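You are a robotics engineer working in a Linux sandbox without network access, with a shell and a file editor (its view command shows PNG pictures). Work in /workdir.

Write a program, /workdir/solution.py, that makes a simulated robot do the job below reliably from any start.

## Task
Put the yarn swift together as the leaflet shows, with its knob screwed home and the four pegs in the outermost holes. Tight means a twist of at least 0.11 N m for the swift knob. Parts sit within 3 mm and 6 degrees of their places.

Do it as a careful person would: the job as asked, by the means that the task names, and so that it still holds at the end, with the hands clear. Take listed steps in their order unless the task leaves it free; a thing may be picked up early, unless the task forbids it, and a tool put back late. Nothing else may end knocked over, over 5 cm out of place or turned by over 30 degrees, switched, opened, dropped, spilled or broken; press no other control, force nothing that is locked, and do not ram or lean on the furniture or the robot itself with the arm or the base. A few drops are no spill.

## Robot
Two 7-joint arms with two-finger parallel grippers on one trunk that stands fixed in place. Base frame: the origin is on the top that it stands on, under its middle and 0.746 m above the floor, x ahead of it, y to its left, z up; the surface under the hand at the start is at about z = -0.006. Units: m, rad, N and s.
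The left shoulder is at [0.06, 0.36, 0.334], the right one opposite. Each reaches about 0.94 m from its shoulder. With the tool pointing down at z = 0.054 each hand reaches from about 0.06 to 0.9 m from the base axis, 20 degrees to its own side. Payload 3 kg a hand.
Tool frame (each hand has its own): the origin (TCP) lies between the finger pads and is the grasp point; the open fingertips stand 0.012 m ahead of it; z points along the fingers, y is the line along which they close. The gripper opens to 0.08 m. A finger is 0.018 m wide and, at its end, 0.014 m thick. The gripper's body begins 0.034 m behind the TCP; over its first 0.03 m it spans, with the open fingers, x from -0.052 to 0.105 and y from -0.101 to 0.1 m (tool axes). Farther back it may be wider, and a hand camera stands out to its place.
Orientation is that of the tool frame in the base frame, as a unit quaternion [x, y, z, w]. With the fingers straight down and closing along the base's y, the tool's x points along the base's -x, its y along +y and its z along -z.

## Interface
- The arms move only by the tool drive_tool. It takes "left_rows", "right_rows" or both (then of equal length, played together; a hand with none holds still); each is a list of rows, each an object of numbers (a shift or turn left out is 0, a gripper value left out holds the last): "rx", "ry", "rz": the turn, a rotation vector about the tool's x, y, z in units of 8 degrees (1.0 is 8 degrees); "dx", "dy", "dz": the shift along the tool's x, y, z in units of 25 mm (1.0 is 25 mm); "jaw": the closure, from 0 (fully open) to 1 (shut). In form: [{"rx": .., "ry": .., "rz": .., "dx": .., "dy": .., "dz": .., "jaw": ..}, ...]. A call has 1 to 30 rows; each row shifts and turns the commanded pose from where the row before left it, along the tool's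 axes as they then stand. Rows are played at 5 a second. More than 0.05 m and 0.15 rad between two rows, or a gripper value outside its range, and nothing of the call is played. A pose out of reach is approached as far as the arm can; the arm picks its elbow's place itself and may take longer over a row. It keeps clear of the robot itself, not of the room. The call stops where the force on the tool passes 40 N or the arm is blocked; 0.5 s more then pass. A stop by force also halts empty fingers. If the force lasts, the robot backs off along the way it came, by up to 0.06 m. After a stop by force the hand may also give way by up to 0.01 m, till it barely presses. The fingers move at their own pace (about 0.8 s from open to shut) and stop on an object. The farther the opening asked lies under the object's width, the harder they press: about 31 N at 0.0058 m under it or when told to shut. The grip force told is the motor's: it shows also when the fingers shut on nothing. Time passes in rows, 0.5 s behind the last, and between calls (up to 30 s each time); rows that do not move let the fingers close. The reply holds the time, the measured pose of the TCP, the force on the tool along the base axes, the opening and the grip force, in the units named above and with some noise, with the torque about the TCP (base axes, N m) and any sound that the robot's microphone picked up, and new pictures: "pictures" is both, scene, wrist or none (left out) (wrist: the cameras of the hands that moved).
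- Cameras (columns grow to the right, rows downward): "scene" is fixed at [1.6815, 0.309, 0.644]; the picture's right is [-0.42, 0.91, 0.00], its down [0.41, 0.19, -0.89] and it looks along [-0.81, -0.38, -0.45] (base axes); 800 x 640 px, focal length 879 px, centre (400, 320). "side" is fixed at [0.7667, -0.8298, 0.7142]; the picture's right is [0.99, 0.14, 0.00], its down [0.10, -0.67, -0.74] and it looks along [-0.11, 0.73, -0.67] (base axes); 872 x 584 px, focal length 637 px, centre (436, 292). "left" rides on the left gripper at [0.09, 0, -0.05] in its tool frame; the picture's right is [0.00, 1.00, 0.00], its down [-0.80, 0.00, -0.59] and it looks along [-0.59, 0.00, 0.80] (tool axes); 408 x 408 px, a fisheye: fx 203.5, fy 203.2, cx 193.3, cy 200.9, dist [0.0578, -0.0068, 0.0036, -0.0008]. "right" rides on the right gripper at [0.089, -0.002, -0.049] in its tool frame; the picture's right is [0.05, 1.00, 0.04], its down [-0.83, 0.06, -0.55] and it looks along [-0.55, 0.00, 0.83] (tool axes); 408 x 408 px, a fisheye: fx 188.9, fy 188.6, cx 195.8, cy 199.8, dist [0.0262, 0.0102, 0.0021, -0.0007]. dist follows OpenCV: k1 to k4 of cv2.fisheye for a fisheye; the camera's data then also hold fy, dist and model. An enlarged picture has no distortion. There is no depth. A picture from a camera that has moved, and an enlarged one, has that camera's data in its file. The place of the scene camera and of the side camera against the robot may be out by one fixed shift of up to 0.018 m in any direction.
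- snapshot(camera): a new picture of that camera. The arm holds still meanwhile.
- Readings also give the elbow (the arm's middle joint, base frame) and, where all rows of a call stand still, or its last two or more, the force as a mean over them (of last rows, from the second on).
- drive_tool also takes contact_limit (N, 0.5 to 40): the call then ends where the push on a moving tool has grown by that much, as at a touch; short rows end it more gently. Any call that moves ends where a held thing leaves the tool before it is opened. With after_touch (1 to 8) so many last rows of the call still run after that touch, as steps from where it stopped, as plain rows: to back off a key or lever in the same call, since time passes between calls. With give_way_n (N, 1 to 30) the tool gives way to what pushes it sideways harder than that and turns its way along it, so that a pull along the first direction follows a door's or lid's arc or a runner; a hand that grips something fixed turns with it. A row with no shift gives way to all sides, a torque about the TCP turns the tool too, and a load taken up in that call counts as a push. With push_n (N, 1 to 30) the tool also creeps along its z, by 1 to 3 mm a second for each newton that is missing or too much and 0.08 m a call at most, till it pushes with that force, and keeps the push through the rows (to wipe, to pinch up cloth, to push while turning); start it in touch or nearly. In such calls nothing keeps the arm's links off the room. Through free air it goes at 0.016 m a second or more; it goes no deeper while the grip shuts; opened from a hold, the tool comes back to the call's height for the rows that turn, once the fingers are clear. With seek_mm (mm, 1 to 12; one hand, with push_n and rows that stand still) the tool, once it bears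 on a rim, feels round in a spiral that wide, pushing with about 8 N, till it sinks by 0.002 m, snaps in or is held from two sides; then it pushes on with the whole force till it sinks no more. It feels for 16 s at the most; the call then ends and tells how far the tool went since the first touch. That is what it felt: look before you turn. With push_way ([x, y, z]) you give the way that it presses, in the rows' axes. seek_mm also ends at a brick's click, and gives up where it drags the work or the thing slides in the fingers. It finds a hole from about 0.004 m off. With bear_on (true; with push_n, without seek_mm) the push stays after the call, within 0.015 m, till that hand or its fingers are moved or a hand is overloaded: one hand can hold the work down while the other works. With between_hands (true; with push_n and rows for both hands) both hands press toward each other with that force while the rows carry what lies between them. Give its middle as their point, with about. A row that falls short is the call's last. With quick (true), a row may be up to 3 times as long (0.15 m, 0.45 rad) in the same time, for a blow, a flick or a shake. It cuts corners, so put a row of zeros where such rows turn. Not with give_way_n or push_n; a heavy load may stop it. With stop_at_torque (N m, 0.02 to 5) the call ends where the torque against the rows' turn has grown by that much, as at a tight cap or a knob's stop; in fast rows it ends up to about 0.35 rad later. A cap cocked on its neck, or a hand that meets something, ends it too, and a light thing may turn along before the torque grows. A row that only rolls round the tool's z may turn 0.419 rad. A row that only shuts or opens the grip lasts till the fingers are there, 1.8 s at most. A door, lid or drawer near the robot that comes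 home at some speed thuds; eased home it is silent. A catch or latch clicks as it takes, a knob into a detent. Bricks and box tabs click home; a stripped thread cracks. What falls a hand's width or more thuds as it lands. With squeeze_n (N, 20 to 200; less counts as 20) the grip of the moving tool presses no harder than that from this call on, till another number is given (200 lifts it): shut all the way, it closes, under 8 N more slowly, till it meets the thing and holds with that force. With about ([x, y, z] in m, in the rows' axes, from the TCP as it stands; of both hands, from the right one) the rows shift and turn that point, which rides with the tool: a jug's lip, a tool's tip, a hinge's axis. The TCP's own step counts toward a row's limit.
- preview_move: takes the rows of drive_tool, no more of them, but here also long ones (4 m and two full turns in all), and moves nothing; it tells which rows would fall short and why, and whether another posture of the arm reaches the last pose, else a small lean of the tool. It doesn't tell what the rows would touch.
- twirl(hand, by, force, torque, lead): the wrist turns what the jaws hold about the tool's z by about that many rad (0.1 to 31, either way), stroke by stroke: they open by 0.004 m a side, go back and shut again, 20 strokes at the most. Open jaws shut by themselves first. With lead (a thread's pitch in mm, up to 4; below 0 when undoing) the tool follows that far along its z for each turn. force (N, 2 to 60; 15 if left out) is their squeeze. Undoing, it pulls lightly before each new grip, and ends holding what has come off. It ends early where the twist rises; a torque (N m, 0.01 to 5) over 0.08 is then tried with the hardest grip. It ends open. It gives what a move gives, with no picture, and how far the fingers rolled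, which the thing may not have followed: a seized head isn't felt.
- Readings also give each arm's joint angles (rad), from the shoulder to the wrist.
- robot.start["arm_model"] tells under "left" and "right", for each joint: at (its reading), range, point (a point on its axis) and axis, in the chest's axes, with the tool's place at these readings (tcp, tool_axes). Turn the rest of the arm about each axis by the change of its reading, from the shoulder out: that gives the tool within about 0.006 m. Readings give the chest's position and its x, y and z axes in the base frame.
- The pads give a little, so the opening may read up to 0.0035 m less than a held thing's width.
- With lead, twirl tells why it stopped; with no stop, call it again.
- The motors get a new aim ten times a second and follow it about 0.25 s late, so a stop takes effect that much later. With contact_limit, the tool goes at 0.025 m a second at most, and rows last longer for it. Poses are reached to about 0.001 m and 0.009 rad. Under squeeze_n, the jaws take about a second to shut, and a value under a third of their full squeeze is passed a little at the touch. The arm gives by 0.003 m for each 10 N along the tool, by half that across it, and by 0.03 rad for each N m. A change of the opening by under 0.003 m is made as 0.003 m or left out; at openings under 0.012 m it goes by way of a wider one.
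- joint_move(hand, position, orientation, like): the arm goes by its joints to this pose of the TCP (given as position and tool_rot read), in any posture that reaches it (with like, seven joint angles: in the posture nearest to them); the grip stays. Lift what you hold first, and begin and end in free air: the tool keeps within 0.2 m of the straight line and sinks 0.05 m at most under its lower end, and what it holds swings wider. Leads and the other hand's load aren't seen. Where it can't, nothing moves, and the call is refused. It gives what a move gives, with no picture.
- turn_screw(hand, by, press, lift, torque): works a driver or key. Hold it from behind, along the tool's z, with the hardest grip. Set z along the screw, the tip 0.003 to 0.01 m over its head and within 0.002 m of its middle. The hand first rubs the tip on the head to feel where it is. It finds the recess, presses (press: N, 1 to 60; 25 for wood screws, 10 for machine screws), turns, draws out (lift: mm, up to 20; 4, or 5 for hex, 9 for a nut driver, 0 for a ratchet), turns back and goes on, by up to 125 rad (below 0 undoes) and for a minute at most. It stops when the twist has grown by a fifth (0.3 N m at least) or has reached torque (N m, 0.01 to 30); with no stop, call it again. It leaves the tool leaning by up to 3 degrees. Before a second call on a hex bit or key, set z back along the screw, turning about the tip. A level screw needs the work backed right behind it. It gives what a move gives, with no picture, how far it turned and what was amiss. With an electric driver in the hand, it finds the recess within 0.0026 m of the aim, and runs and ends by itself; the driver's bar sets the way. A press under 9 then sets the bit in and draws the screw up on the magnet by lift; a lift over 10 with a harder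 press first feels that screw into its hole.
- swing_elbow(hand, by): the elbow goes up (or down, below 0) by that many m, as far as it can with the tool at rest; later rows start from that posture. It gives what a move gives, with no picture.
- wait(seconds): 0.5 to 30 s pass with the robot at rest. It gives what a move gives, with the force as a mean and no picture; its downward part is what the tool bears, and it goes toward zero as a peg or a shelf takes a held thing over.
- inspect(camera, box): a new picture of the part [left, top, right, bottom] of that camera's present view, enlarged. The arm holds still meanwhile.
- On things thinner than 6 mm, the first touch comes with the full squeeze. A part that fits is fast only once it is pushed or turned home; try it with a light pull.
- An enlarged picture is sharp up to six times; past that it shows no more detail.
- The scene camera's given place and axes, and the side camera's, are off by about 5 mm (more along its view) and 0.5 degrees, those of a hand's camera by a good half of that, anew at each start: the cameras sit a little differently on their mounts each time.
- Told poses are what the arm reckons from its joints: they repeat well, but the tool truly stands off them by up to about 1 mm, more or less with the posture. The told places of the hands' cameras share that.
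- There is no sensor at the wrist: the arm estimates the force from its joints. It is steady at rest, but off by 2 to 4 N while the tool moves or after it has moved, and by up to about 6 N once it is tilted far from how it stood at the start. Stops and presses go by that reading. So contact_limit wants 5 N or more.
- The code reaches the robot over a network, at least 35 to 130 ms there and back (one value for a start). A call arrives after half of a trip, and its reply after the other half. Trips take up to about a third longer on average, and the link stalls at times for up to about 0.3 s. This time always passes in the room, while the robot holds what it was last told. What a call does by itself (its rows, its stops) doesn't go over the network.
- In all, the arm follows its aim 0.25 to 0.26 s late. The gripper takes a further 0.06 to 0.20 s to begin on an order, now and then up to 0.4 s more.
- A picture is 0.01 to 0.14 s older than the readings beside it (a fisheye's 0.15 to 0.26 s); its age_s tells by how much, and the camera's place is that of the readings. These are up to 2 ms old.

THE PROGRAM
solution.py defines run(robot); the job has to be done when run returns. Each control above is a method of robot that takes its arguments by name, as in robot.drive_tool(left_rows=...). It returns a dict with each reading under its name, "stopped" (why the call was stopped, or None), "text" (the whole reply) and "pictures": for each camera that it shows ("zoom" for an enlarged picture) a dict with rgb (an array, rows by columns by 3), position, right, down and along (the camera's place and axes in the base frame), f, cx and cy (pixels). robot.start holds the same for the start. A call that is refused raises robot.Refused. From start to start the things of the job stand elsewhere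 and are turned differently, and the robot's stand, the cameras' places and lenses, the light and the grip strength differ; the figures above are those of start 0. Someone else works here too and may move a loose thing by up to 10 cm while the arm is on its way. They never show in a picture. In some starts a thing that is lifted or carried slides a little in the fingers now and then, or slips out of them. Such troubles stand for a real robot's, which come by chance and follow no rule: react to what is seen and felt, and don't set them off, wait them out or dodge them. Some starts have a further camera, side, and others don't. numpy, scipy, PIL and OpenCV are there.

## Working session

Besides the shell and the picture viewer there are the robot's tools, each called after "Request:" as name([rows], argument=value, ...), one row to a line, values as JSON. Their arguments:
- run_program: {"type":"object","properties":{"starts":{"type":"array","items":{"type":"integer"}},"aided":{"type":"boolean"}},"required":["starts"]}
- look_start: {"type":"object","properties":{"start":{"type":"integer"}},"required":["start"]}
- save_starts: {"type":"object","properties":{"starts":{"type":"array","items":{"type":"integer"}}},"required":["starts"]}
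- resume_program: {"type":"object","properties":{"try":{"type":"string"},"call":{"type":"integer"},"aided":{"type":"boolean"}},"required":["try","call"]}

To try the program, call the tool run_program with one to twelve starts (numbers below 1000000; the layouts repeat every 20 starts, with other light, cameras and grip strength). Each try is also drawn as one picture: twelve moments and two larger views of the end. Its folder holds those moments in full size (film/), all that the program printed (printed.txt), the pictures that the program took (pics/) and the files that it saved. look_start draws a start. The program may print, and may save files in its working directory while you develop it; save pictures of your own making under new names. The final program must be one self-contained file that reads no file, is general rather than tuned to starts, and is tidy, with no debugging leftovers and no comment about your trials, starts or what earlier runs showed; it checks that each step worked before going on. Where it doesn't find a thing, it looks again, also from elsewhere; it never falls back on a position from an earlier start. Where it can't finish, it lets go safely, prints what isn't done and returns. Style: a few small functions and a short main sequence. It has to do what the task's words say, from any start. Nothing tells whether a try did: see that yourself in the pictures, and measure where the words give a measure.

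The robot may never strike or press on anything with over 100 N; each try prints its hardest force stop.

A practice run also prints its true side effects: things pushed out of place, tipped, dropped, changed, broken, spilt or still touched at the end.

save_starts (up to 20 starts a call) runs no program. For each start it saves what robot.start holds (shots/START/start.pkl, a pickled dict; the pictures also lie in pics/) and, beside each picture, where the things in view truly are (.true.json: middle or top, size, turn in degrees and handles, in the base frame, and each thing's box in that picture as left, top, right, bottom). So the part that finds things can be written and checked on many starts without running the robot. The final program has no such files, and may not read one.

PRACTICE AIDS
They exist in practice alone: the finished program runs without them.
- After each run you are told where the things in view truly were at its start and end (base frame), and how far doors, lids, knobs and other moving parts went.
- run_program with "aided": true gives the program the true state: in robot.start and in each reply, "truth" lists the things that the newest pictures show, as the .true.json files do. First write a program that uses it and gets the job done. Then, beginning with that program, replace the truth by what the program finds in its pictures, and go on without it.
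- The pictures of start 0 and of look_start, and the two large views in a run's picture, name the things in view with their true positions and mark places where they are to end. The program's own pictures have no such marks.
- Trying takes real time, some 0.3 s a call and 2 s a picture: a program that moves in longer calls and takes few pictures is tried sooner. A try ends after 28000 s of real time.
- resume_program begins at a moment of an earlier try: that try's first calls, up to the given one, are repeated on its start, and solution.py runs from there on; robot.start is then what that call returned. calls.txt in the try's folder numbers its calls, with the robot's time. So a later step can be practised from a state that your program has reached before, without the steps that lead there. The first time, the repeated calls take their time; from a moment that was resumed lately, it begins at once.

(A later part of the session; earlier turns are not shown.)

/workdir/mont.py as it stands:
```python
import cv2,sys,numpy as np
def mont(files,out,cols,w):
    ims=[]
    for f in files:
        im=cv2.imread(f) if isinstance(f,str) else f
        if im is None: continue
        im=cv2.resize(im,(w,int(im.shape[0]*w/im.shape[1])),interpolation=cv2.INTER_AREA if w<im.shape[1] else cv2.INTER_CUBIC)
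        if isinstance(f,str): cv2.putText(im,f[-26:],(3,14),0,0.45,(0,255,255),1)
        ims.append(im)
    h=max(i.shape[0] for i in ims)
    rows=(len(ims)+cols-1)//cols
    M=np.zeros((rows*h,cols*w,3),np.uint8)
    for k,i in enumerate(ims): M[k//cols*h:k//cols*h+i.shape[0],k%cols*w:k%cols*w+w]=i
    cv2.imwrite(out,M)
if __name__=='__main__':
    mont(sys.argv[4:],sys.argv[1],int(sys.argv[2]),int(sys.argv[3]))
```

Request:
run_program(starts=[0,1,2,3,4,5,6,7,8,9,10,11], aided=true)

```text
start 0: the program ran to its end; ended at 35 s after 43 calls; force stops 0; side effects: none; picture: runs/010_start0/film.png
truly, at the start (base frame, m): cross foot middle [0.447, -0.185, 0.013], turned -129.0 degrees; turned spacer middle [0.733, -0.275, 0.021], turned -34.0 degrees; swift arm middle [0.564, -0.368, 0.01], turned -124.0 degrees; swift arm middle [0.863, -0.031, 0.01], turned -132.0 degrees; nylon ring middle [0.545, -0.32, 0.005], turned 88.0 degrees; skein peg middle [0.692, 0.08, 0.051], turned -75.0 degrees; skein peg middle [0.721, 0.113, 0.051], turned -178.0 degrees; skein peg middle [0.734, 0.168, 0.049], turned 22.0 degrees; skein peg middle [0.777, 0.18, 0.051], turned 50.0 degrees; swift knob middle [0.846, -0.138, 0.013], turned 166.0 degrees; yarn swift leaflet middle [0.38, 0.079, 0.126], turned 58.0 degrees; spindle foot middle [0.627, -0.119, 0.051], turned 50.0 degrees; green project board middle [0.653, -0.141, 0.006], turned 50.0 degrees
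truly, at the end (base frame, m): cross foot middle [0.447, -0.185, 0.013], turned -129.0 degrees; turned spacer middle [0.733, -0.275, 0.021], turned -34.0 degrees; swift arm middle [0.564, -0.368, 0.01], turned -124.0 degrees; swift arm middle [0.863, -0.031, 0.01], turned -132.0 degrees; nylon ring middle [0.545, -0.32, 0.005], turned 88.0 degrees; skein peg middle [0.692, 0.08, 0.051], turned -75.0 degrees; skein peg middle [0.721, 0.113, 0.051], turned -178.0 degrees; skein peg middle [0.734, 0.168, 0.049], turned 22.0 degrees; skein peg middle [0.777, 0.18, 0.051], turned 50.0 degrees; swift knob middle [0.846, -0.138, 0.013], turned 166.0 degrees

start 1: the program ran to its end; ended at 28 s after 33 calls; force stops 0; side effects: none; picture: runs/010_start1/film.png
truly, at the start (base frame, m): cross foot middle [0.527, -0.37, 0.004], turned 77.0 degrees; turned spacer middle [0.754, -0.308, 0.02], turned -99.0 degrees; swift arm middle [0.824, -0.385, 0.009], turned -103.0 degrees; swift arm middle [0.907, 0.101, 0.009], turned -91.0 degrees; nylon ring middle [0.706, -0.355, 0.004], turned 56.0 degrees; skein peg middle [0.671, 0.112, 0.049], turned 88.0 degrees; skein peg middle [0.705, 0.156, 0.051], turned -54.0 degrees; skein peg middle [0.714, 0.199, 0.051], turned 78.0 degrees; skein peg middle [0.7, 0.248, 0.049], turned -28.0 degrees; swift knob middle [0.808, -0.023, 0.012], turned 155.0 degrees; spindle foot middle [0.733, -0.096, 0.05], turned 78.0 degrees; yarn swift leaflet middle [0.392, -0.115, 0.125], turned 88.0 degrees; green project board middle [0.767, -0.103, 0.005], turned 78.0 degrees
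truly, at the end (base frame, m): cross foot middle [0.527, -0.37, 0.004], turned 77.0 degrees; turned spacer middle [0.754, -0.308, 0.02], turned -99.0 degrees; swift arm middle [0.824, -0.385, 0.009], turned -103.0 degrees; swift arm middle [0.907, 0.101, 0.009], turned -91.0 degrees; nylon ring middle [0.706, -0.355, 0.004], turned 56.0 degrees; skein peg middle [0.671, 0.112, 0.049], turned 88.0 degrees; skein peg middle [0.705, 0.156, 0.051], turned -54.0 degrees; skein peg middle [0.714, 0.199, 0.051], turned 78.0 degrees; skein peg middle [0.7, 0.248, 0.049], turned -28.0 degrees; swift knob middle [0.808, -0.023, 0.012], turned 155.0 degrees

start 2: the program ran to its end; ended at 29 s after 38 calls; force stops 0; side effects: none; picture: runs/010_start2/film.png
truly, at the start (base frame, m): cross foot middle [0.375, -0.224, 0.018], turned -155.0 degrees; turned spacer middle [0.704, -0.281, 0.027], turned 148.0 degrees; swift arm middle [0.542, -0.37, 0.017], turned 42.0 degrees; swift arm middle [0.86, -0.04, 0.017], turned 55.0 degrees; nylon ring middle [0.42, -0.385, 0.012], turned 129.0 degrees; skein peg middle [0.66, 0.085, 0.056], turned -150.0 degrees; skein peg middle [0.705, 0.101, 0.058], turned -151.0 degrees; skein peg middle [0.732, 0.136, 0.058], turned 30.0 degrees; skein peg middle [0.759, 0.171, 0.058], turned 7.0 degrees; swift knob middle [0.745, -0.03, 0.019], turned -53.0 degrees; yarn swift leaflet middle [0.285, -0.009, 0.133], turned 56.0 degrees; spindle foot middle [0.623, -0.137, 0.057], turned 53.0 degrees; green project board middle [0.65, -0.157, 0.013], turned 53.0 degrees
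truly, at the end (base frame, m): cross foot middle [0.375, -0.224, 0.018], turned -155.0 degrees; turned spacer middle [0.704, -0.281, 0.027], turned 148.0 degrees; swift arm middle [0.542, -0.37, 0.017], turned 42.0 degrees; swift arm middle [0.86, -0.04, 0.017], turned 55.0 degrees; nylon ring middle [0.42, -0.385, 0.012], turned 129.0 degrees; skein peg middle [0.66, 0.085, 0.056], turned -150.0 degrees; skein peg middle [0.705, 0.101, 0.058], turned -151.0 degrees; skein peg middle [0.732, 0.136, 0.058], turned 30.0 degrees; skein peg middle [0.759, 0.171, 0.058], turned 7.0 degrees; swift knob middle [0.745, -0.03, 0.019], turned -53.0 degrees

start 3: the program ran to its end; ended at 39 s after 48 calls; force stops 0; side effects: none; picture: runs/010_start3/film.png
truly, at the start (base frame, m): cross foot middle [0.356, -0.204, 0.011], turned 45.0 degrees; turned spacer middle [0.584, -0.349, 0.019], turned 52.0 degrees; swift arm middle [0.504, -0.389, 0.008], turned -112.0 degrees; swift arm middle [0.726, -0.024, 0.008], turned -115.0 degrees; nylon ring middle [0.384, -0.461, 0.003], turned 42.0 degrees; skein peg middle [0.548, 0.077, 0.049], turned 59.0 degrees; skein peg middle [0.57, 0.115, 0.049], turned 7.0 degrees; skein peg middle [0.593, 0.153, 0.049], turned 177.0 degrees; skein peg middle [0.615, 0.191, 0.049], turned -70.0 degrees; swift knob middle [0.61, -0.076, 0.01], turned 109.0 degrees; spindle foot middle [0.515, -0.132, 0.049], turned 59.0 degrees; green project board middle [0.545, -0.149, 0.004], turned 59.0 degrees; yarn swift leaflet middle [0.227, 0.046, 0.124], turned 64.0 degrees
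truly, at the end (base frame, m): cross foot middle [0.356, -0.204, 0.011], turned 45.0 degrees; turned spacer middle [0.584, -0.349, 0.019], turned 52.0 degrees; swift arm middle [0.504, -0.389, 0.008], turned -112.0 degrees; swift arm middle [0.726, -0.024, 0.008], turned -115.0 degrees; nylon ring middle [0.384, -0.461, 0.003], turned 42.0 degrees; skein peg middle [0.548, 0.077, 0.049], turned 59.0 degrees; skein peg middle [0.57, 0.115, 0.049], turned 7.0 degrees; skein peg middle [0.593, 0.153, 0.049], turned 177.0 degrees; skein peg middle [0.615, 0.191, 0.049], turned -70.0 degrees; swift knob middle [0.61, -0.076, 0.01], turned 109.0 degrees

start 4: the program ran to its end; ended at 36 s after 43 calls; force stops 0; side effects: none; picture: runs/010_start4/film.png
truly, at the start (base frame, m): cross foot middle [0.489, -0.16, 0.011], turned -105.0 degrees; turned spacer middle [0.737, -0.284, 0.015], turned -97.0 degrees; swift arm middle [0.479, -0.361, 0.008], turned -164.0 degrees; swift arm middle [0.843, 0.042, 0.008], turned -109.0 degrees; nylon ring middle [0.704, -0.35, -0.004], turned 124.0 degrees; skein peg middle [0.661, 0.14, 0.049], turned 146.0 degrees; skein peg middle [0.662, 0.188, 0.047], turned -46.0 degrees; skein peg middle [0.705, 0.214, 0.049], turned -74.0 degrees; skein peg middle [0.727, 0.251, 0.049], turned 60.0 degrees; swift knob middle [0.699, 0.104, 0.011], turned 173.0 degrees; spindle foot middle [0.63, -0.064, 0.048], turned 60.0 degrees; green project board middle [0.659, -0.081, 0.004], turned 60.0 degrees; yarn swift leaflet middle [0.311, 0.077, 0.125], turned 76.0 degrees
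truly, at the end (base frame, m): cross foot middle [0.489, -0.16, 0.011], turned -105.0 degrees; turned spacer middle [0.737, -0.284, 0.015], turned -97.0 degrees; swift arm middle [0.479, -0.361, 0.008], turned -164.0 degrees; swift arm middle [0.843, 0.042, 0.008], turned -109.0 degrees; nylon ring middle [0.704, -0.35, -0.004], turned 124.0 degrees; skein peg middle [0.661, 0.14, 0.049], turned 146.0 degrees; skein peg middle [0.662, 0.188, 0.047], turned -46.0 degrees; skein peg middle [0.705, 0.214, 0.049], turned -74.0 degrees; skein peg middle [0.727, 0.251, 0.049], turned 60.0 degrees; swift knob middle [0.699, 0.104, 0.011], turned 173.0 degrees

start 5: the program ran to its end; ended at 35 s after 43 calls; force stops 0; side effects: none; picture: runs/010_start5/film.png
truly, at the start (base frame, m): cross foot middle [0.508, -0.013, 0.01], turned -171.0 degrees; turned spacer middle [0.584, -0.399, 0.019], turned -175.0 degrees; swift arm middle [0.572, -0.318, 0.008], turned -129.0 degrees; swift arm middle [0.838, 0.015, 0.008], turned -129.0 degrees; nylon ring middle [0.431, -0.362, 0.003], turned 114.0 degrees; skein peg middle [0.689, 0.128, 0.05], turned 7.0 degrees; skein peg middle [0.699, 0.182, 0.048], turned 3.0 degrees; skein peg middle [0.744, 0.198, 0.05], turned -152.0 degrees; skein peg middle [0.75, 0.244, 0.048], turned 26.0 degrees; swift knob middle [0.812, 0.067, 0.01], turned 118.0 degrees; spindle foot middle [0.628, -0.078, 0.049], turned 52.0 degrees; green project board middle [0.656, -0.1, 0.004], turned 52.0 degrees; yarn swift leaflet middle [0.3, 0.061, 0.124], turned 52.0 degrees
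truly, at the end (base frame, m): cross foot middle [0.508, -0.013, 0.01], turned -171.0 degrees; turned spacer middle [0.584, -0.399, 0.019], turned -175.0 degrees; swift arm middle [0.572, -0.318, 0.008], turned -129.0 degrees; swift arm middle [0.838, 0.015, 0.008], turned -129.0 degrees; nylon ring middle [0.431, -0.362, 0.003], turned 114.0 degrees; skein peg middle [0.689, 0.128, 0.05], turned 7.0 degrees; skein peg middle [0.699, 0.182, 0.048], turned 3.0 degrees; skein peg middle [0.744, 0.198, 0.05], turned -152.0 degrees; skein peg middle [0.75, 0.244, 0.048], turned 26.0 degrees; swift knob middle [0.812, 0.067, 0.01], turned 118.0 degrees

start 6: the program ran to its end; ended at 34 s after 33 calls; force stops 0; side effects: none; picture: runs/010_start6/film.png
truly, at the start (base frame, m): cross foot middle [0.428, -0.229, 0.011], turned -146.0 degrees; turned spacer middle [0.448, -0.483, 0.019], turned -96.0 degrees; swift arm middle [0.685, -0.37, 0.008], turned -127.0 degrees; swift arm middle [0.868, -0.079, 0.008], turned -123.0 degrees; nylon ring middle [0.423, -0.427, 0.003], turned 166.0 degrees; skein peg middle [0.698, 0.036, 0.049], turned -38.0 degrees; skein peg middle [0.726, 0.069, 0.049], turned 70.0 degrees; skein peg middle [0.754, 0.103, 0.049], turned -129.0 degrees; skein peg middle [0.782, 0.136, 0.049], turned 28.0 degrees; swift knob middle [0.773, -0.048, 0.01], turned -50.0 degrees; yarn swift leaflet middle [0.307, -0.01, 0.124], turned 61.0 degrees; spindle foot middle [0.632, -0.163, 0.049], turned 50.0 degrees; green project board middle [0.658, -0.185, 0.004], turned 50.0 degrees
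truly, at the end (base frame, m): cross foot middle [0.428, -0.229, 0.011], turned -146.0 degrees; turned spacer middle [0.448, -0.483, 0.019], turned -96.0 degrees; swift arm middle [0.685, -0.37, 0.008], turned -127.0 degrees; swift arm middle [0.868, -0.079, 0.008], turned -123.0 degrees; nylon ring middle [0.423, -0.427, 0.003], turned 166.0 degrees; skein peg middle [0.698, 0.036, 0.049], turned -38.0 degrees; skein peg middle [0.726, 0.069, 0.049], turned 70.0 degrees; skein peg middle [0.754, 0.103, 0.049], turned -129.0 degrees; skein peg middle [0.782, 0.136, 0.049], turned 28.0 degrees; swift knob middle [0.773, -0.048, 0.01], turned -50.0 degrees

start 7: the program ran to its end; ended at 37 s after 43 calls; force stops 0; side effects: none; picture: runs/010_start7/film.png
truly, at the start (base frame, m): cross foot middle [0.395, -0.12, 0.012], turned 63.0 degrees; turned spacer middle [0.719, -0.246, 0.023], turned 123.0 degrees; swift arm middle [0.578, -0.323, 0.012], turned -129.0 degrees; swift arm middle [0.835, 0.004, 0.012], turned -127.0 degrees; nylon ring middle [0.479, -0.355, 0.007], turned -153.0 degrees; skein peg middle [0.67, 0.125, 0.054], turned 53.0 degrees; skein peg middle [0.697, 0.161, 0.054], turned 53.0 degrees; skein peg middle [0.724, 0.197, 0.054], turned -157.0 degrees; skein peg middle [0.736, 0.255, 0.052], turned 103.0 degrees; swift knob middle [0.696, 0.036, 0.015], turned 138.0 degrees; spindle foot middle [0.615, -0.084, 0.054], turned 53.0 degrees; green project board middle [0.643, -0.105, 0.008], turned 53.0 degrees; yarn swift leaflet middle [0.301, 0.062, 0.128], turned 56.0 degrees
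truly, at the end (base frame, m): cross foot middle [0.395, -0.12, 0.012], turned 63.0 degrees; turned spacer middle [0.719, -0.246, 0.023], turned 123.0 degrees; swift arm middle [0.578, -0.323, 0.012], turned -129.0 degrees; swift arm middle [0.835, 0.004, 0.012], turned -127.0 degrees; nylon ring middle [0.479, -0.355, 0.007], turned -153.0 degrees; skein peg middle [0.67, 0.125, 0.054], turned 53.0 degrees; skein peg middle [0.697, 0.161, 0.054], turned 53.0 degrees; skein peg middle [0.724, 0.197, 0.054], turned -157.0 degrees; skein peg middle [0.736, 0.255, 0.052], turned 103.0 degrees; swift knob middle [0.696, 0.036, 0.015], turned 138.0 degrees

start 8: the program ran to its end; ended at 37 s after 48 calls; force stops 0; side effects: none; picture: runs/010_start8/film.png
truly, at the start (base frame, m): cross foot middle [0.332, -0.103, 0.012], turned 23.0 degrees; turned spacer middle [0.307, -0.31, 0.02], turned -101.0 degrees; swift arm middle [0.644, -0.207, 0.009], turned -127.0 degrees; swift arm middle [0.776, 0.043, 0.009], turned -136.0 degrees; nylon ring middle [0.508, -0.275, 0.004], turned 47.0 degrees; skein peg middle [0.604, 0.155, 0.051], turned -77.0 degrees; skein peg middle [0.616, 0.209, 0.049], turned 148.0 degrees; skein peg middle [0.662, 0.223, 0.051], turned -139.0 degrees; skein peg middle [0.666, 0.265, 0.049], turned 152.0 degrees; swift knob middle [0.726, 0.082, 0.012], turned 147.0 degrees; yarn swift leaflet middle [0.301, 0.182, 0.125], turned 44.0 degrees; spindle foot middle [0.537, -0.046, 0.05], turned 50.0 degrees; green project board middle [0.563, -0.068, 0.005], turned 50.0 degrees
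truly, at the end (base frame, m): cross foot middle [0.332, -0.103, 0.012], turned 23.0 degrees; turned spacer middle [0.307, -0.31, 0.02], turned -101.0 degrees; swift arm middle [0.644, -0.207, 0.009], turned -127.0 degrees; swift arm middle [0.776, 0.043, 0.009], turned -136.0 degrees; nylon ring middle [0.508, -0.275, 0.004], turned 47.0 degrees; skein peg middle [0.604, 0.155, 0.051], turned -77.0 degrees; skein peg middle [0.616, 0.209, 0.049], turned 148.0 degrees; skein peg middle [0.662, 0.223, 0.051], turned -139.0 degrees; skein peg middle [0.666, 0.265, 0.049], turned 152.0 degrees; swift knob middle [0.726, 0.082, 0.012], turned 147.0 degrees

start 9: the program ran to its end; ended at 36 s after 43 calls; force stops 0; side effects: none; picture: runs/010_start9/film.png
truly, at the start (base frame, m): cross foot middle [0.329, -0.194, 0.008], turned -152.0 degrees; turned spacer middle [0.42, -0.341, 0.019], turned -160.0 degrees; swift arm middle [0.639, -0.323, 0.008], turned -125.0 degrees; swift arm middle [0.841, -0.007, 0.008], turned -135.0 degrees; nylon ring middle [0.447, -0.38, 0.004], turned 4.0 degrees; skein peg middle [0.68, 0.091, 0.048], turned -137.0 degrees; skein peg middle [0.708, 0.122, 0.048], turned -107.0 degrees; skein peg middle [0.736, 0.154, 0.048], turned -26.0 degrees; skein peg middle [0.746, 0.204, 0.046], turned -84.0 degrees; swift knob middle [0.731, -0.044, 0.011], turned -12.0 degrees; yarn swift leaflet middle [0.334, 0.103, 0.125], turned 48.0 degrees; spindle foot middle [0.612, -0.101, 0.047], turned 49.0 degrees; green project board middle [0.637, -0.122, 0.004], turned 49.0 degrees
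truly, at the end (base frame, m): cross foot middle [0.329, -0.194, 0.008], turned -152.0 degrees; turned spacer middle [0.42, -0.341, 0.019], turned -160.0 degrees; swift arm middle [0.639, -0.323, 0.008], turned -125.0 degrees; swift arm middle [0.841, -0.007, 0.008], turned -135.0 degrees; nylon ring middle [0.447, -0.38, 0.004], turned 4.0 degrees; skein peg middle [0.68, 0.091, 0.048], turned -137.0 degrees; skein peg middle [0.708, 0.122, 0.048], turned -107.0 degrees; skein peg middle [0.736, 0.154, 0.048], turned -26.0 degrees; skein peg middle [0.746, 0.204, 0.046], turned -84.0 degrees; swift knob middle [0.731, -0.044, 0.011], turned -12.0 degrees

start 10: the program ran to its end; ended at 33 s after 43 calls; force stops 0; side effects: none; picture: runs/010_start10/film.png
truly, at the start (base frame, m): cross foot middle [0.357, -0.241, 0.011], turned -158.0 degrees; turned spacer middle [0.501, -0.378, 0.02], turned 91.0 degrees; swift arm middle [0.659, -0.325, 0.01], turned 46.0 degrees; swift arm middle [0.839, -0.064, 0.01], turned -135.0 degrees; nylon ring middle [0.429, -0.454, 0.005], turned 31.0 degrees; skein peg middle [0.694, 0.05, 0.05], turned 47.0 degrees; skein peg middle [0.723, 0.082, 0.05], turned 48.0 degrees; skein peg middle [0.751, 0.114, 0.05], turned 61.0 degrees; skein peg middle [0.78, 0.146, 0.05], turned 55.0 degrees; swift knob middle [0.748, 0.001, 0.012], turned -117.0 degrees; spindle foot middle [0.624, -0.142, 0.049], turned 48.0 degrees; green project board middle [0.649, -0.164, 0.006], turned 48.0 degrees; yarn swift leaflet middle [0.339, 0.033, 0.126], turned 47.0 degrees
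truly, at the end (base frame, m): cross foot middle [0.357, -0.241, 0.011], turned -158.0 degrees; turned spacer middle [0.501, -0.378, 0.02], turned 91.0 degrees; swift arm middle [0.659, -0.325, 0.01], turned 46.0 degrees; swift arm middle [0.839, -0.064, 0.01], turned -135.0 degrees; nylon ring middle [0.429, -0.454, 0.005], turned 31.0 degrees; skein peg middle [0.694, 0.05, 0.05], turned 47.0 degrees; skein peg middle [0.723, 0.082, 0.05], turned 48.0 degrees; skein peg middle [0.751, 0.114, 0.05], turned 61.0 degrees; skein peg middle [0.78, 0.146, 0.05], turned 55.0 degrees; swift knob middle [0.748, 0.001, 0.012], turned -117.0 degrees

start 11: the program ran to its end; ended at 37 s after 43 calls; force stops 0; side effects: none; picture: runs/010_start11/film.png
truly, at the start (base frame, m): cross foot middle [0.449, -0.107, 0.014], turned 5.0 degrees; turned spacer middle [0.77, -0.263, 0.016], turned -143.0 degrees; swift arm middle [0.622, -0.336, 0.013], turned -114.0 degrees; swift arm middle [0.852, 0.024, 0.013], turned -129.0 degrees; nylon ring middle [0.524, -0.266, 0.009], turned -44.0 degrees; skein peg middle [0.669, 0.104, 0.052], turned 57.0 degrees; skein peg middle [0.676, 0.159, 0.05], turned 130.0 degrees; skein peg middle [0.715, 0.174, 0.052], turned 71.0 degrees; skein peg middle [0.722, 0.226, 0.05], turned -139.0 degrees; swift knob middle [0.758, -0.171, 0.016], turned -133.0 degrees; yarn swift leaflet middle [0.285, 0.013, 0.13], turned 57.0 degrees; spindle foot middle [0.63, -0.092, 0.052], turned 57.0 degrees; green project board middle [0.658, -0.11, 0.01], turned 57.0 degrees; teal t-shirt middle [0.395, 0.514, 0.025], its own corners (two of the hem, then the upper outer ends) [[0.438, 0.465, -0.001], [0.462, 0.553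, -0.001], [0.451, 0.593, -0.001], [0.387, 0.421, -0.001]], the middle of its top edge [0.323, 0.586, -0.001], 20% lying open
truly, at the end (base frame, m): cross foot middle [0.449, -0.107, 0.014], turned 5.0 degrees; turned spacer middle [0.77, -0.263, 0.016], turned -143.0 degrees; swift arm middle [0.622, -0.336, 0.013], turned -114.0 degrees; swift arm middle [0.852, 0.024, 0.013], turned -129.0 degrees; nylon ring middle [0.524, -0.266, 0.009], turned -44.0 degrees; skein peg middle [0.669, 0.104, 0.052], turned 57.0 degrees; skein peg middle [0.676, 0.159, 0.05], turned 130.0 degrees; skein peg middle [0.715, 0.174, 0.052], turned 71.0 degrees; skein peg middle [0.722, 0.226, 0.05], turned -139.0 degrees; swift knob middle [0.758, -0.171, 0.016], turned -133.0 degrees
```

Request:
run_program(starts=[12,13,14,15,16,17,18,19,41], aided=true)

```text
start 12: the program ran to its end; ended at 35 s after 43 calls; force stops 0; side effects: none; picture: runs/011_start12/film.png
truly, at the start (base frame, m): cross foot middle [0.412, -0.13, 0.014], turned -176.0 degrees; turned spacer middle [0.407, -0.374, 0.023], turned 135.0 degrees; swift arm middle [0.562, -0.369, 0.013], turned -129.0 degrees; swift arm middle [0.858, -0.03, 0.013], turned -124.0 degrees; nylon ring middle [0.622, -0.407, 0.005], turned 77.0 degrees; skein peg middle [0.68, 0.071, 0.053], turned -142.0 degrees; skein peg middle [0.708, 0.103, 0.053], turned 49.0 degrees; skein peg middle [0.736, 0.135, 0.053], turned -114.0 degrees; skein peg middle [0.742, 0.176, 0.051], turned -174.0 degrees; swift knob middle [0.755, -0.037, 0.015], turned 55.0 degrees; spindle foot middle [0.612, -0.122, 0.052], turned 49.0 degrees; green project board middle [0.637, -0.144, 0.009], turned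 49.0 degrees; yarn swift leaflet middle [0.285, 0.03, 0.129], turned 49.0 degrees
truly, at the end (base frame, m): cross foot middle [0.412, -0.13, 0.014], turned -176.0 degrees; turned spacer middle [0.407, -0.374, 0.023], turned 135.0 degrees; swift arm middle [0.562, -0.369, 0.013], turned -129.0 degrees; swift arm middle [0.858, -0.03, 0.013], turned -124.0 degrees; nylon ring middle [0.622, -0.407, 0.005], turned 77.0 degrees; skein peg middle [0.68, 0.071, 0.053], turned -142.0 degrees; skein peg middle [0.708, 0.103, 0.053], turned 49.0 degrees; skein peg middle [0.736, 0.135, 0.053], turned -114.0 degrees; skein peg middle [0.742, 0.176, 0.051], turned -174.0 degrees; swift knob middle [0.755, -0.037, 0.015], turned 55.0 degrees; spindle foot middle [0.612, -0.122, 0.052], turned 49.0 degrees

start 13: the program ran to its end; ended at 38 s after 43 calls; force stops 0; side effects: none; picture: runs/011_start13/film.png
truly, at the start (base frame, m): cross foot middle [0.468, -0.009, 0.01], turned 59.0 degrees; turned spacer middle [0.527, -0.214, 0.021], turned -128.0 degrees; swift arm middle [0.613, -0.271, 0.01], turned -134.0 degrees; swift arm middle [0.831, 0.084, 0.01], turned -124.0 degrees; nylon ring middle [0.637, -0.296, 0.006], turned 32.0 degrees; skein peg middle [0.636, 0.182, 0.048], turned -121.0 degrees; skein peg middle [0.678, 0.2, 0.05], turned 30.0 degrees; skein peg middle [0.701, 0.236, 0.05], turned 56.0 degrees; skein peg middle [0.725, 0.271, 0.05], turned -117.0 degrees; swift knob middle [0.751, -0.129, 0.013], turned -110.0 degrees; teal t-shirt middle [0.384, 0.572, 0.022], its own corners (two of the hem, then the upper outer ends) [[0.426, 0.522, -0.004], [0.451, 0.611, -0.004], [0.44, 0.65, -0.005], [0.375, 0.479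, -0.005]], the middle of its top edge [0.312, 0.645, -0.004], 20% lying open; spindle foot middle [0.612, -0.036, 0.05], turned 56.0 degrees; green project board middle [0.64, -0.055, 0.007], turned 56.0 degrees
truly, at the end (base frame, m): cross foot middle [0.468, -0.009, 0.01], turned 59.0 degrees; turned spacer middle [0.527, -0.214, 0.021], turned -128.0 degrees; swift arm middle [0.613, -0.271, 0.01], turned -134.0 degrees; swift arm middle [0.831, 0.084, 0.01], turned -124.0 degrees; nylon ring middle [0.637, -0.296, 0.006], turned 32.0 degrees; skein peg middle [0.636, 0.182, 0.048], turned -121.0 degrees; skein peg middle [0.678, 0.2, 0.05], turned 30.0 degrees; skein peg middle [0.701, 0.236, 0.05], turned 56.0 degrees; skein peg middle [0.725, 0.271, 0.05], turned -117.0 degrees; swift knob middle [0.751, -0.129, 0.013], turned -110.0 degrees

start 14: the program ran to its end; ended at 33 s after 43 calls; force stops 0; side effects: none; picture: runs/011_start14/film.png
truly, at the start (base frame, m): cross foot middle [0.394, -0.165, 0.008], turned 75.0 degrees; turned spacer middle [0.449, -0.296, 0.017], turned -131.0 degrees; swift arm middle [0.58, -0.269, 0.007], turned -119.0 degrees; swift arm middle [0.814, -0.008, 0.007], turned -128.0 degrees; nylon ring middle [0.441, -0.403, 0.003], turned -165.0 degrees; skein peg middle [0.675, 0.098, 0.046], turned 53.0 degrees; skein peg middle [0.699, 0.132, 0.046], turned 53.0 degrees; skein peg middle [0.724, 0.165, 0.046], turned 53.0 degrees; skein peg middle [0.749, 0.199, 0.046], turned 47.0 degrees; swift knob middle [0.716, 0.04, 0.01], turned 131.0 degrees; spindle foot middle [0.623, -0.095, 0.046], turned 53.0 degrees; green project board middle [0.649, -0.114, 0.004], turned 53.0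 degrees; yarn swift leaflet middle [0.325, 0.053, 0.124], turned 51.0 degrees
truly, at the end (base frame, m): cross foot middle [0.394, -0.165, 0.008], turned 75.0 degrees; turned spacer middle [0.449, -0.296, 0.017], turned -131.0 degrees; swift arm middle [0.58, -0.269, 0.007], turned -119.0 degrees; swift arm middle [0.814, -0.008, 0.007], turned -128.0 degrees; nylon ring middle [0.441, -0.403, 0.003], turned -165.0 degrees; skein peg middle [0.675, 0.098, 0.046], turned 53.0 degrees; skein peg middle [0.699, 0.132, 0.046], turned 53.0 degrees; skein peg middle [0.724, 0.165, 0.046], turned 53.0 degrees; skein peg middle [0.749, 0.199, 0.046], turned 47.0 degrees; swift knob middle [0.716, 0.04, 0.01], turned 131.0 degrees

start 15: the program ran to its end; ended at 36 s after 43 calls; force stops 0; side effects: none; picture: runs/011_start15/film.png
truly, at the start (base frame, m): cross foot middle [0.466, -0.126, 0.018], turned -139.0 degrees; turned spacer middle [0.693, -0.286, 0.026], turned -14.0 degrees; swift arm middle [0.619, -0.29, 0.015], turned -126.0 degrees; swift arm middle [0.827, 0.032, 0.015], turned 48.0 degrees; nylon ring middle [0.469, -0.28, 0.01], turned 1.0 degrees; skein peg middle [0.662, 0.143, 0.056], turned 140.0 degrees; skein peg middle [0.685, 0.18, 0.056], turned 107.0 degrees; skein peg middle [0.681, 0.224, 0.054], turned -108.0 degrees; skein peg middle [0.707, 0.26, 0.054], turned 131.0 degrees; swift knob middle [0.806, -0.087, 0.017], turned 12.0 degrees; spindle foot middle [0.626, -0.063, 0.055], turned 58.0 degrees; yarn swift leaflet middle [0.303, 0.052, 0.131], turned 61.0 degrees; green project board middle [0.654, -0.081, 0.011], turned 58.0 degrees
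truly, at the end (base frame, m): cross foot middle [0.466, -0.126, 0.018], turned -139.0 degrees; turned spacer middle [0.693, -0.286, 0.026], turned -14.0 degrees; swift arm middle [0.619, -0.29, 0.015], turned -126.0 degrees; swift arm middle [0.827, 0.032, 0.015], turned 48.0 degrees; nylon ring middle [0.469, -0.28, 0.01], turned 1.0 degrees; skein peg middle [0.662, 0.143, 0.056], turned 140.0 degrees; skein peg middle [0.685, 0.18, 0.056], turned 107.0 degrees; skein peg middle [0.681, 0.224, 0.054], turned -108.0 degrees; skein peg middle [0.707, 0.26, 0.054], turned 131.0 degrees; swift knob middle [0.806, -0.087, 0.017], turned 12.0 degrees

start 16: the program ran to its end; ended at 32 s after 38 calls; force stops 0; side effects: none; picture: runs/011_start16/film.png
truly, at the start (base frame, m): cross foot middle [0.458, -0.211, 0.013], turned 97.0 degrees; turned spacer middle [0.42, -0.449, 0.021], turned -137.0 degrees; swift arm middle [0.66, -0.298, 0.01], turned -148.0 degrees; swift arm middle [0.845, -0.06, 0.01], turned 49.0 degrees; nylon ring middle [0.428, -0.366, 0.006], turned -58.0 degrees; skein peg middle [0.68, 0.06, 0.05], turned 140.0 degrees; skein peg middle [0.684, 0.104, 0.048], turned -96.0 degrees; skein peg middle [0.731, 0.129, 0.05], turned 50.0 degrees; skein peg middle [0.756, 0.164, 0.05], turned 54.0 degrees; swift knob middle [0.816, -0.16, 0.013], turned 131.0 degrees; spindle foot middle [0.629, -0.138, 0.05], turned 54.0 degrees; green project board middle [0.656, -0.158, 0.007], turned 54.0 degrees; yarn swift leaflet middle [0.306, 0.004, 0.127], turned 56.0 degrees
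truly, at the end (base frame, m): cross foot middle [0.458, -0.211, 0.013], turned 97.0 degrees; turned spacer middle [0.42, -0.449, 0.021], turned -137.0 degrees; swift arm middle [0.66, -0.298, 0.01], turned -148.0 degrees; swift arm middle [0.845, -0.06, 0.01], turned 49.0 degrees; nylon ring middle [0.428, -0.366, 0.006], turned -58.0 degrees; skein peg middle [0.68, 0.06, 0.05], turned 140.0 degrees; skein peg middle [0.684, 0.104, 0.048], turned -96.0 degrees; skein peg middle [0.731, 0.129, 0.05], turned 50.0 degrees; skein peg middle [0.756, 0.164, 0.05], turned 54.0 degrees; swift knob middle [0.816, -0.16, 0.013], turned 131.0 degrees

start 17: the program ran to its end; ended at 37 s after 43 calls; force stops 0; side effects: none; picture: runs/011_start17/film.png
truly, at the start (base frame, m): cross foot middle [0.306, -0.243, 0.015], turned -130.0 degrees; turned spacer middle [0.726, -0.306, 0.018], turned 16.0 degrees; swift arm middle [0.495, -0.368, 0.016], turned 91.0 degrees; swift arm middle [0.839, -0.042, 0.016], turned -137.0 degrees; nylon ring middle [0.405, -0.296, 0.011], turned -124.0 degrees; skein peg middle [0.689, 0.067, 0.055], turned 7.0 degrees; skein peg middle [0.718, 0.097, 0.055], turned 133.0 degrees; skein peg middle [0.747, 0.127, 0.055], turned -132.0 degrees; skein peg middle [0.776, 0.157, 0.055], turned -125.0 degrees; swift knob middle [0.778, -0.233, 0.015], turned 0.0 degrees; yarn swift leaflet middle [0.341, 0.089, 0.132], turned 40.0 degrees; spindle foot middle [0.613, -0.119, 0.054], turned 46.0 degrees; green project board middle [0.637, -0.142, 0.012], turned 46.0 degrees
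truly, at the end (base frame, m): cross foot middle [0.306, -0.243, 0.015], turned -130.0 degrees; turned spacer middle [0.726, -0.306, 0.018], turned 16.0 degrees; swift arm middle [0.495, -0.368, 0.016], turned 91.0 degrees; swift arm middle [0.839, -0.042, 0.016], turned -137.0 degrees; nylon ring middle [0.405, -0.296, 0.011], turned -124.0 degrees; skein peg middle [0.689, 0.067, 0.055], turned 7.0 degrees; skein peg middle [0.718, 0.097, 0.055], turned 133.0 degrees; skein peg middle [0.747, 0.127, 0.055], turned -132.0 degrees; skein peg middle [0.776, 0.157, 0.055], turned -125.0 degrees; swift knob middle [0.778, -0.233, 0.015], turned 0.0 degrees

start 18: the program ran to its end; ended at 29 s after 33 calls; force stops 0; side effects: none; picture: runs/011_start18/film.png
truly, at the start (base frame, m): cross foot middle [0.439, -0.126, 0.014], turned 7.0 degrees; turned spacer middle [0.668, -0.276, 0.024], turned -145.0 degrees; swift arm middle [0.727, -0.359, 0.005], turned 40.0 degrees; swift arm middle [0.85, -0.097, 0.013], turned -124.0 degrees; nylon ring middle [0.439, -0.477, 0.008], turned 168.0 degrees; skein peg middle [0.693, 0.025, 0.053], turned 57.0 degrees; skein peg middle [0.723, 0.055, 0.053], turned 29.0 degrees; skein peg middle [0.753, 0.086, 0.053], turned -72.0 degrees; skein peg middle [0.783, 0.116, 0.053], turned 93.0 degrees; swift knob middle [0.74, -0.105, 0.015], turned -1.0 degrees; spindle foot middle [0.614, -0.164, 0.053], turned 45.0 degrees; green project board middle [0.637, -0.187, 0.009], turned 45.0 degrees; teal t-shirt middle [0.507, 0.478, 0.025], its own corners (two of the hem, then the upper outer ends) [[0.539, 0.42, -0.001], [0.58, 0.503, -0.001], [0.577, 0.543, -0.002], [0.48, 0.388, -0.002]],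 the middle of its top edge [0.451, 0.563, -0.001], 20% lying open
truly, at the end (base frame, m): cross foot middle [0.439, -0.126, 0.014], turned 7.0 degrees; turned spacer middle [0.668, -0.276, 0.024], turned -145.0 degrees; swift arm middle [0.727, -0.359, 0.005], turned 40.0 degrees; swift arm middle [0.85, -0.097, 0.013], turned -124.0 degrees; nylon ring middle [0.439, -0.477, 0.008], turned 168.0 degrees; skein peg middle [0.693, 0.025, 0.053], turned 57.0 degrees; skein peg middle [0.723, 0.055, 0.053], turned 29.0 degrees; skein peg middle [0.753, 0.086, 0.053], turned -72.0 degrees; skein peg middle [0.783, 0.116, 0.053], turned 93.0 degrees; swift knob middle [0.74, -0.105, 0.015], turned -1.0 degrees

start 19: the program ran to its end; ended at 27 s after 32 calls; force stops 0; side effects: none; picture: runs/011_start19/film.png
truly, at the start (base frame, m): cross foot middle [0.406, -0.18, 0.016], turned 11.0 degrees; turned spacer middle [0.716, -0.324, 0.025], turned -13.0 degrees; swift arm middle [0.323, -0.458, 0.015], turned -100.0 degrees; swift arm middle [0.798, -0.141, 0.015], turned -126.0 degrees; nylon ring middle [0.577, -0.488, 0.007], turned -58.0 degrees; skein peg middle [0.642, -0.029, 0.054], turned -43.0 degrees; skein peg middle [0.672, 0.001, 0.054], turned 155.0 degrees; skein peg middle [0.677, 0.043, 0.052], turned -33.0 degrees; skein peg middle [0.73, 0.062, 0.054], turned -38.0 degrees; swift knob middle [0.69, -0.115, 0.017], turned -30.0 degrees; spindle foot middle [0.566, -0.217, 0.054], turned 46.0 degrees; green project board middle [0.59, -0.239, 0.011], turned 46.0 degrees; yarn swift leaflet middle [0.247, -0.048, 0.132], turned 46.0 degrees
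truly, at the end (base frame, m): cross foot middle [0.406, -0.18, 0.016], turned 11.0 degrees; turned spacer middle [0.716, -0.324, 0.025], turned -13.0 degrees; swift arm middle [0.323, -0.458, 0.015], turned -100.0 degrees; swift arm middle [0.798, -0.141, 0.015], turned -126.0 degrees; nylon ring middle [0.577, -0.488, 0.007], turned -58.0 degrees; skein peg middle [0.642, -0.029, 0.054], turned -43.0 degrees; skein peg middle [0.672, 0.001, 0.054], turned 155.0 degrees; skein peg middle [0.677, 0.043, 0.052], turned -33.0 degrees; skein peg middle [0.73, 0.062, 0.054], turned -38.0 degrees; swift knob middle [0.69, -0.115, 0.017], turned -30.0 degrees; teal t-shirt middle [0.45, 0.423, 0.027], its own corners (two of the hem, then the upper outer ends) [[0.483, 0.367, 0.001], [0.523, 0.449, 0.001], [0.52, 0.49, 0.0], [0.425, 0.334, 0.0]], the middle of its top edge [0.393, 0.508, 0.001], 20% lying open; spindle foot middle [0.566, -0.217, 0.054], turned 46.0 degrees; green project board middle [0.59, -0.239, 0.011], turned 46.0 degrees

start 41: the program ran to its end; ended at 30 s after 33 calls; force stops 0; side effects: none; picture: runs/011_start41/film.png
truly, at the start (base frame, m): cross foot middle [0.527, -0.37, 0.004], turned 77.0 degrees; turned spacer middle [0.754, -0.308, 0.02], turned -99.0 degrees; swift arm middle [0.824, -0.385, 0.009], turned -103.0 degrees; swift arm middle [0.907, 0.101, 0.009], turned -91.0 degrees; nylon ring middle [0.706, -0.355, 0.004], turned 56.0 degrees; skein peg middle [0.671, 0.112, 0.049], turned 88.0 degrees; skein peg middle [0.705, 0.156, 0.051], turned -54.0 degrees; skein peg middle [0.714, 0.199, 0.051], turned 78.0 degrees; skein peg middle [0.7, 0.248, 0.049], turned -28.0 degrees; swift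 knob middle [0.808, -0.023, 0.012], turned 155.0 degrees; yarn swift leaflet middle [0.392, -0.115, 0.125], turned 88.0 degrees; spindle foot middle [0.733, -0.096, 0.05], turned 78.0 degrees; green project board middle [0.767, -0.103, 0.005], turned 78.0 degrees
truly, at the end (base frame, m): cross foot middle [0.527, -0.37, 0.004], turned 77.0 degrees; turned spacer middle [0.754, -0.308, 0.02], turned -99.0 degrees; swift arm middle [0.824, -0.385, 0.009], turned -103.0 degrees; swift arm middle [0.907, 0.101, 0.009], turned -91.0 degrees; nylon ring middle [0.706, -0.355, 0.004], turned 56.0 degrees; skein peg middle [0.671, 0.112, 0.049], turned 88.0 degrees; skein peg middle [0.705, 0.156, 0.051], turned -54.0 degrees; skein peg middle [0.714, 0.199, 0.051], turned 78.0 degrees; skein peg middle [0.7, 0.248, 0.049], turned -28.0 degrees; swift knob middle [0.808, -0.023, 0.012], turned 155.0 degrees
```

```bash
cd /workdir && grep -h pads runs/01[01]_*/printed.txt | tr '\n' ';'; python3 mont.py v/a.png 5 400 $(ls runs/011_start13/pics/*.png | tail -n +9)
```

```text
pads right True [-4.3  0.5 -0.5] 6.0;pads left True [-2.1  4.  -2.6] 3.6;pads right True [-9.1  1.9  0.5] 3.1;pads left True [ 1.8 -2.  -1.9] 3.2;pads right True [-4.  -1.1  4.6] 2.2;pads left True [-3.7 -0.7  5.2] 1.5;pads right True [ 2.6  1.2 -5.6] 3.1;pads left True [ 0.2  1.3 -1. ] 2.4;pads right True [-0.7 -4.1  2.9] 6.4;pads left True [-1.9  2.   3.3] 3.2;pads right True [ 0.5  0.5 -0.7] 3.2;pads left True [-6.   1.5 -0.5] 3.2;pads right True [-4.3 -3.3  6.8] 3.8;pads left True [0.5 3.9 4.4] 2.6;pads right True [-1.4 -1.7 -2.2] 3.5;pads left True [-0.8  0.4 -1.1] 2.9;pads right True [-1.7 -1.7 -0.2] 1.9;pads left True [-3.4  2.9  2.2] 1.9;pads right True [-3.   1.2 -3. ] 3.0;pads left True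 [-2.3 -0.5  0.6] 3.4;pads right True [-3.  -0.6  4.2] 1.6;pads left True [ 3.1  1.8 -2.7] 1.3;pads right True [-2.8 -0.1  1.3] 1.9;pads left True [ 4.4  1.1 -1.3] 1.5;pads right True [-4.7  2.   0.9] 1.9;pads left True [0.6 2.1 0.1] 1.9;pads right True [-2.2 -0.7 -0.9] 2.2;pads left True [-3.  -0.2  0.3] 2.7;pads right True [-4.4  0.5  2.6] 1.9;pads left True [ 1.1 -1.8 -1.6] 1.8;pads right True [-0.9  1.7 -3.9] 1.8;pads left True [-0.4  3.5  1.4] 1.6;pads right True [ 1.9 -1.3 -2.4] 2.3;pads left True [-2.5 -1.8  4.2] 1.6;pads right True [-2.9  0.2  1.8] 1.9;pads left True [ 2.1 -1.2 -3.2] 1.5;pads right True [-5.3 -2.   2.4] 1.7;pads left True [-1.4  1.8  2.9] 1.8;pads right True [-4.3  0.2  0.6] 2.0;pads left True [ 4.8 -1.1 -4.7] 1.9;pads right True [ 1.4 -2.5 -4.7] 1.7;pads left True [ 0.8 -4.1 -0.6] 1.8;
```

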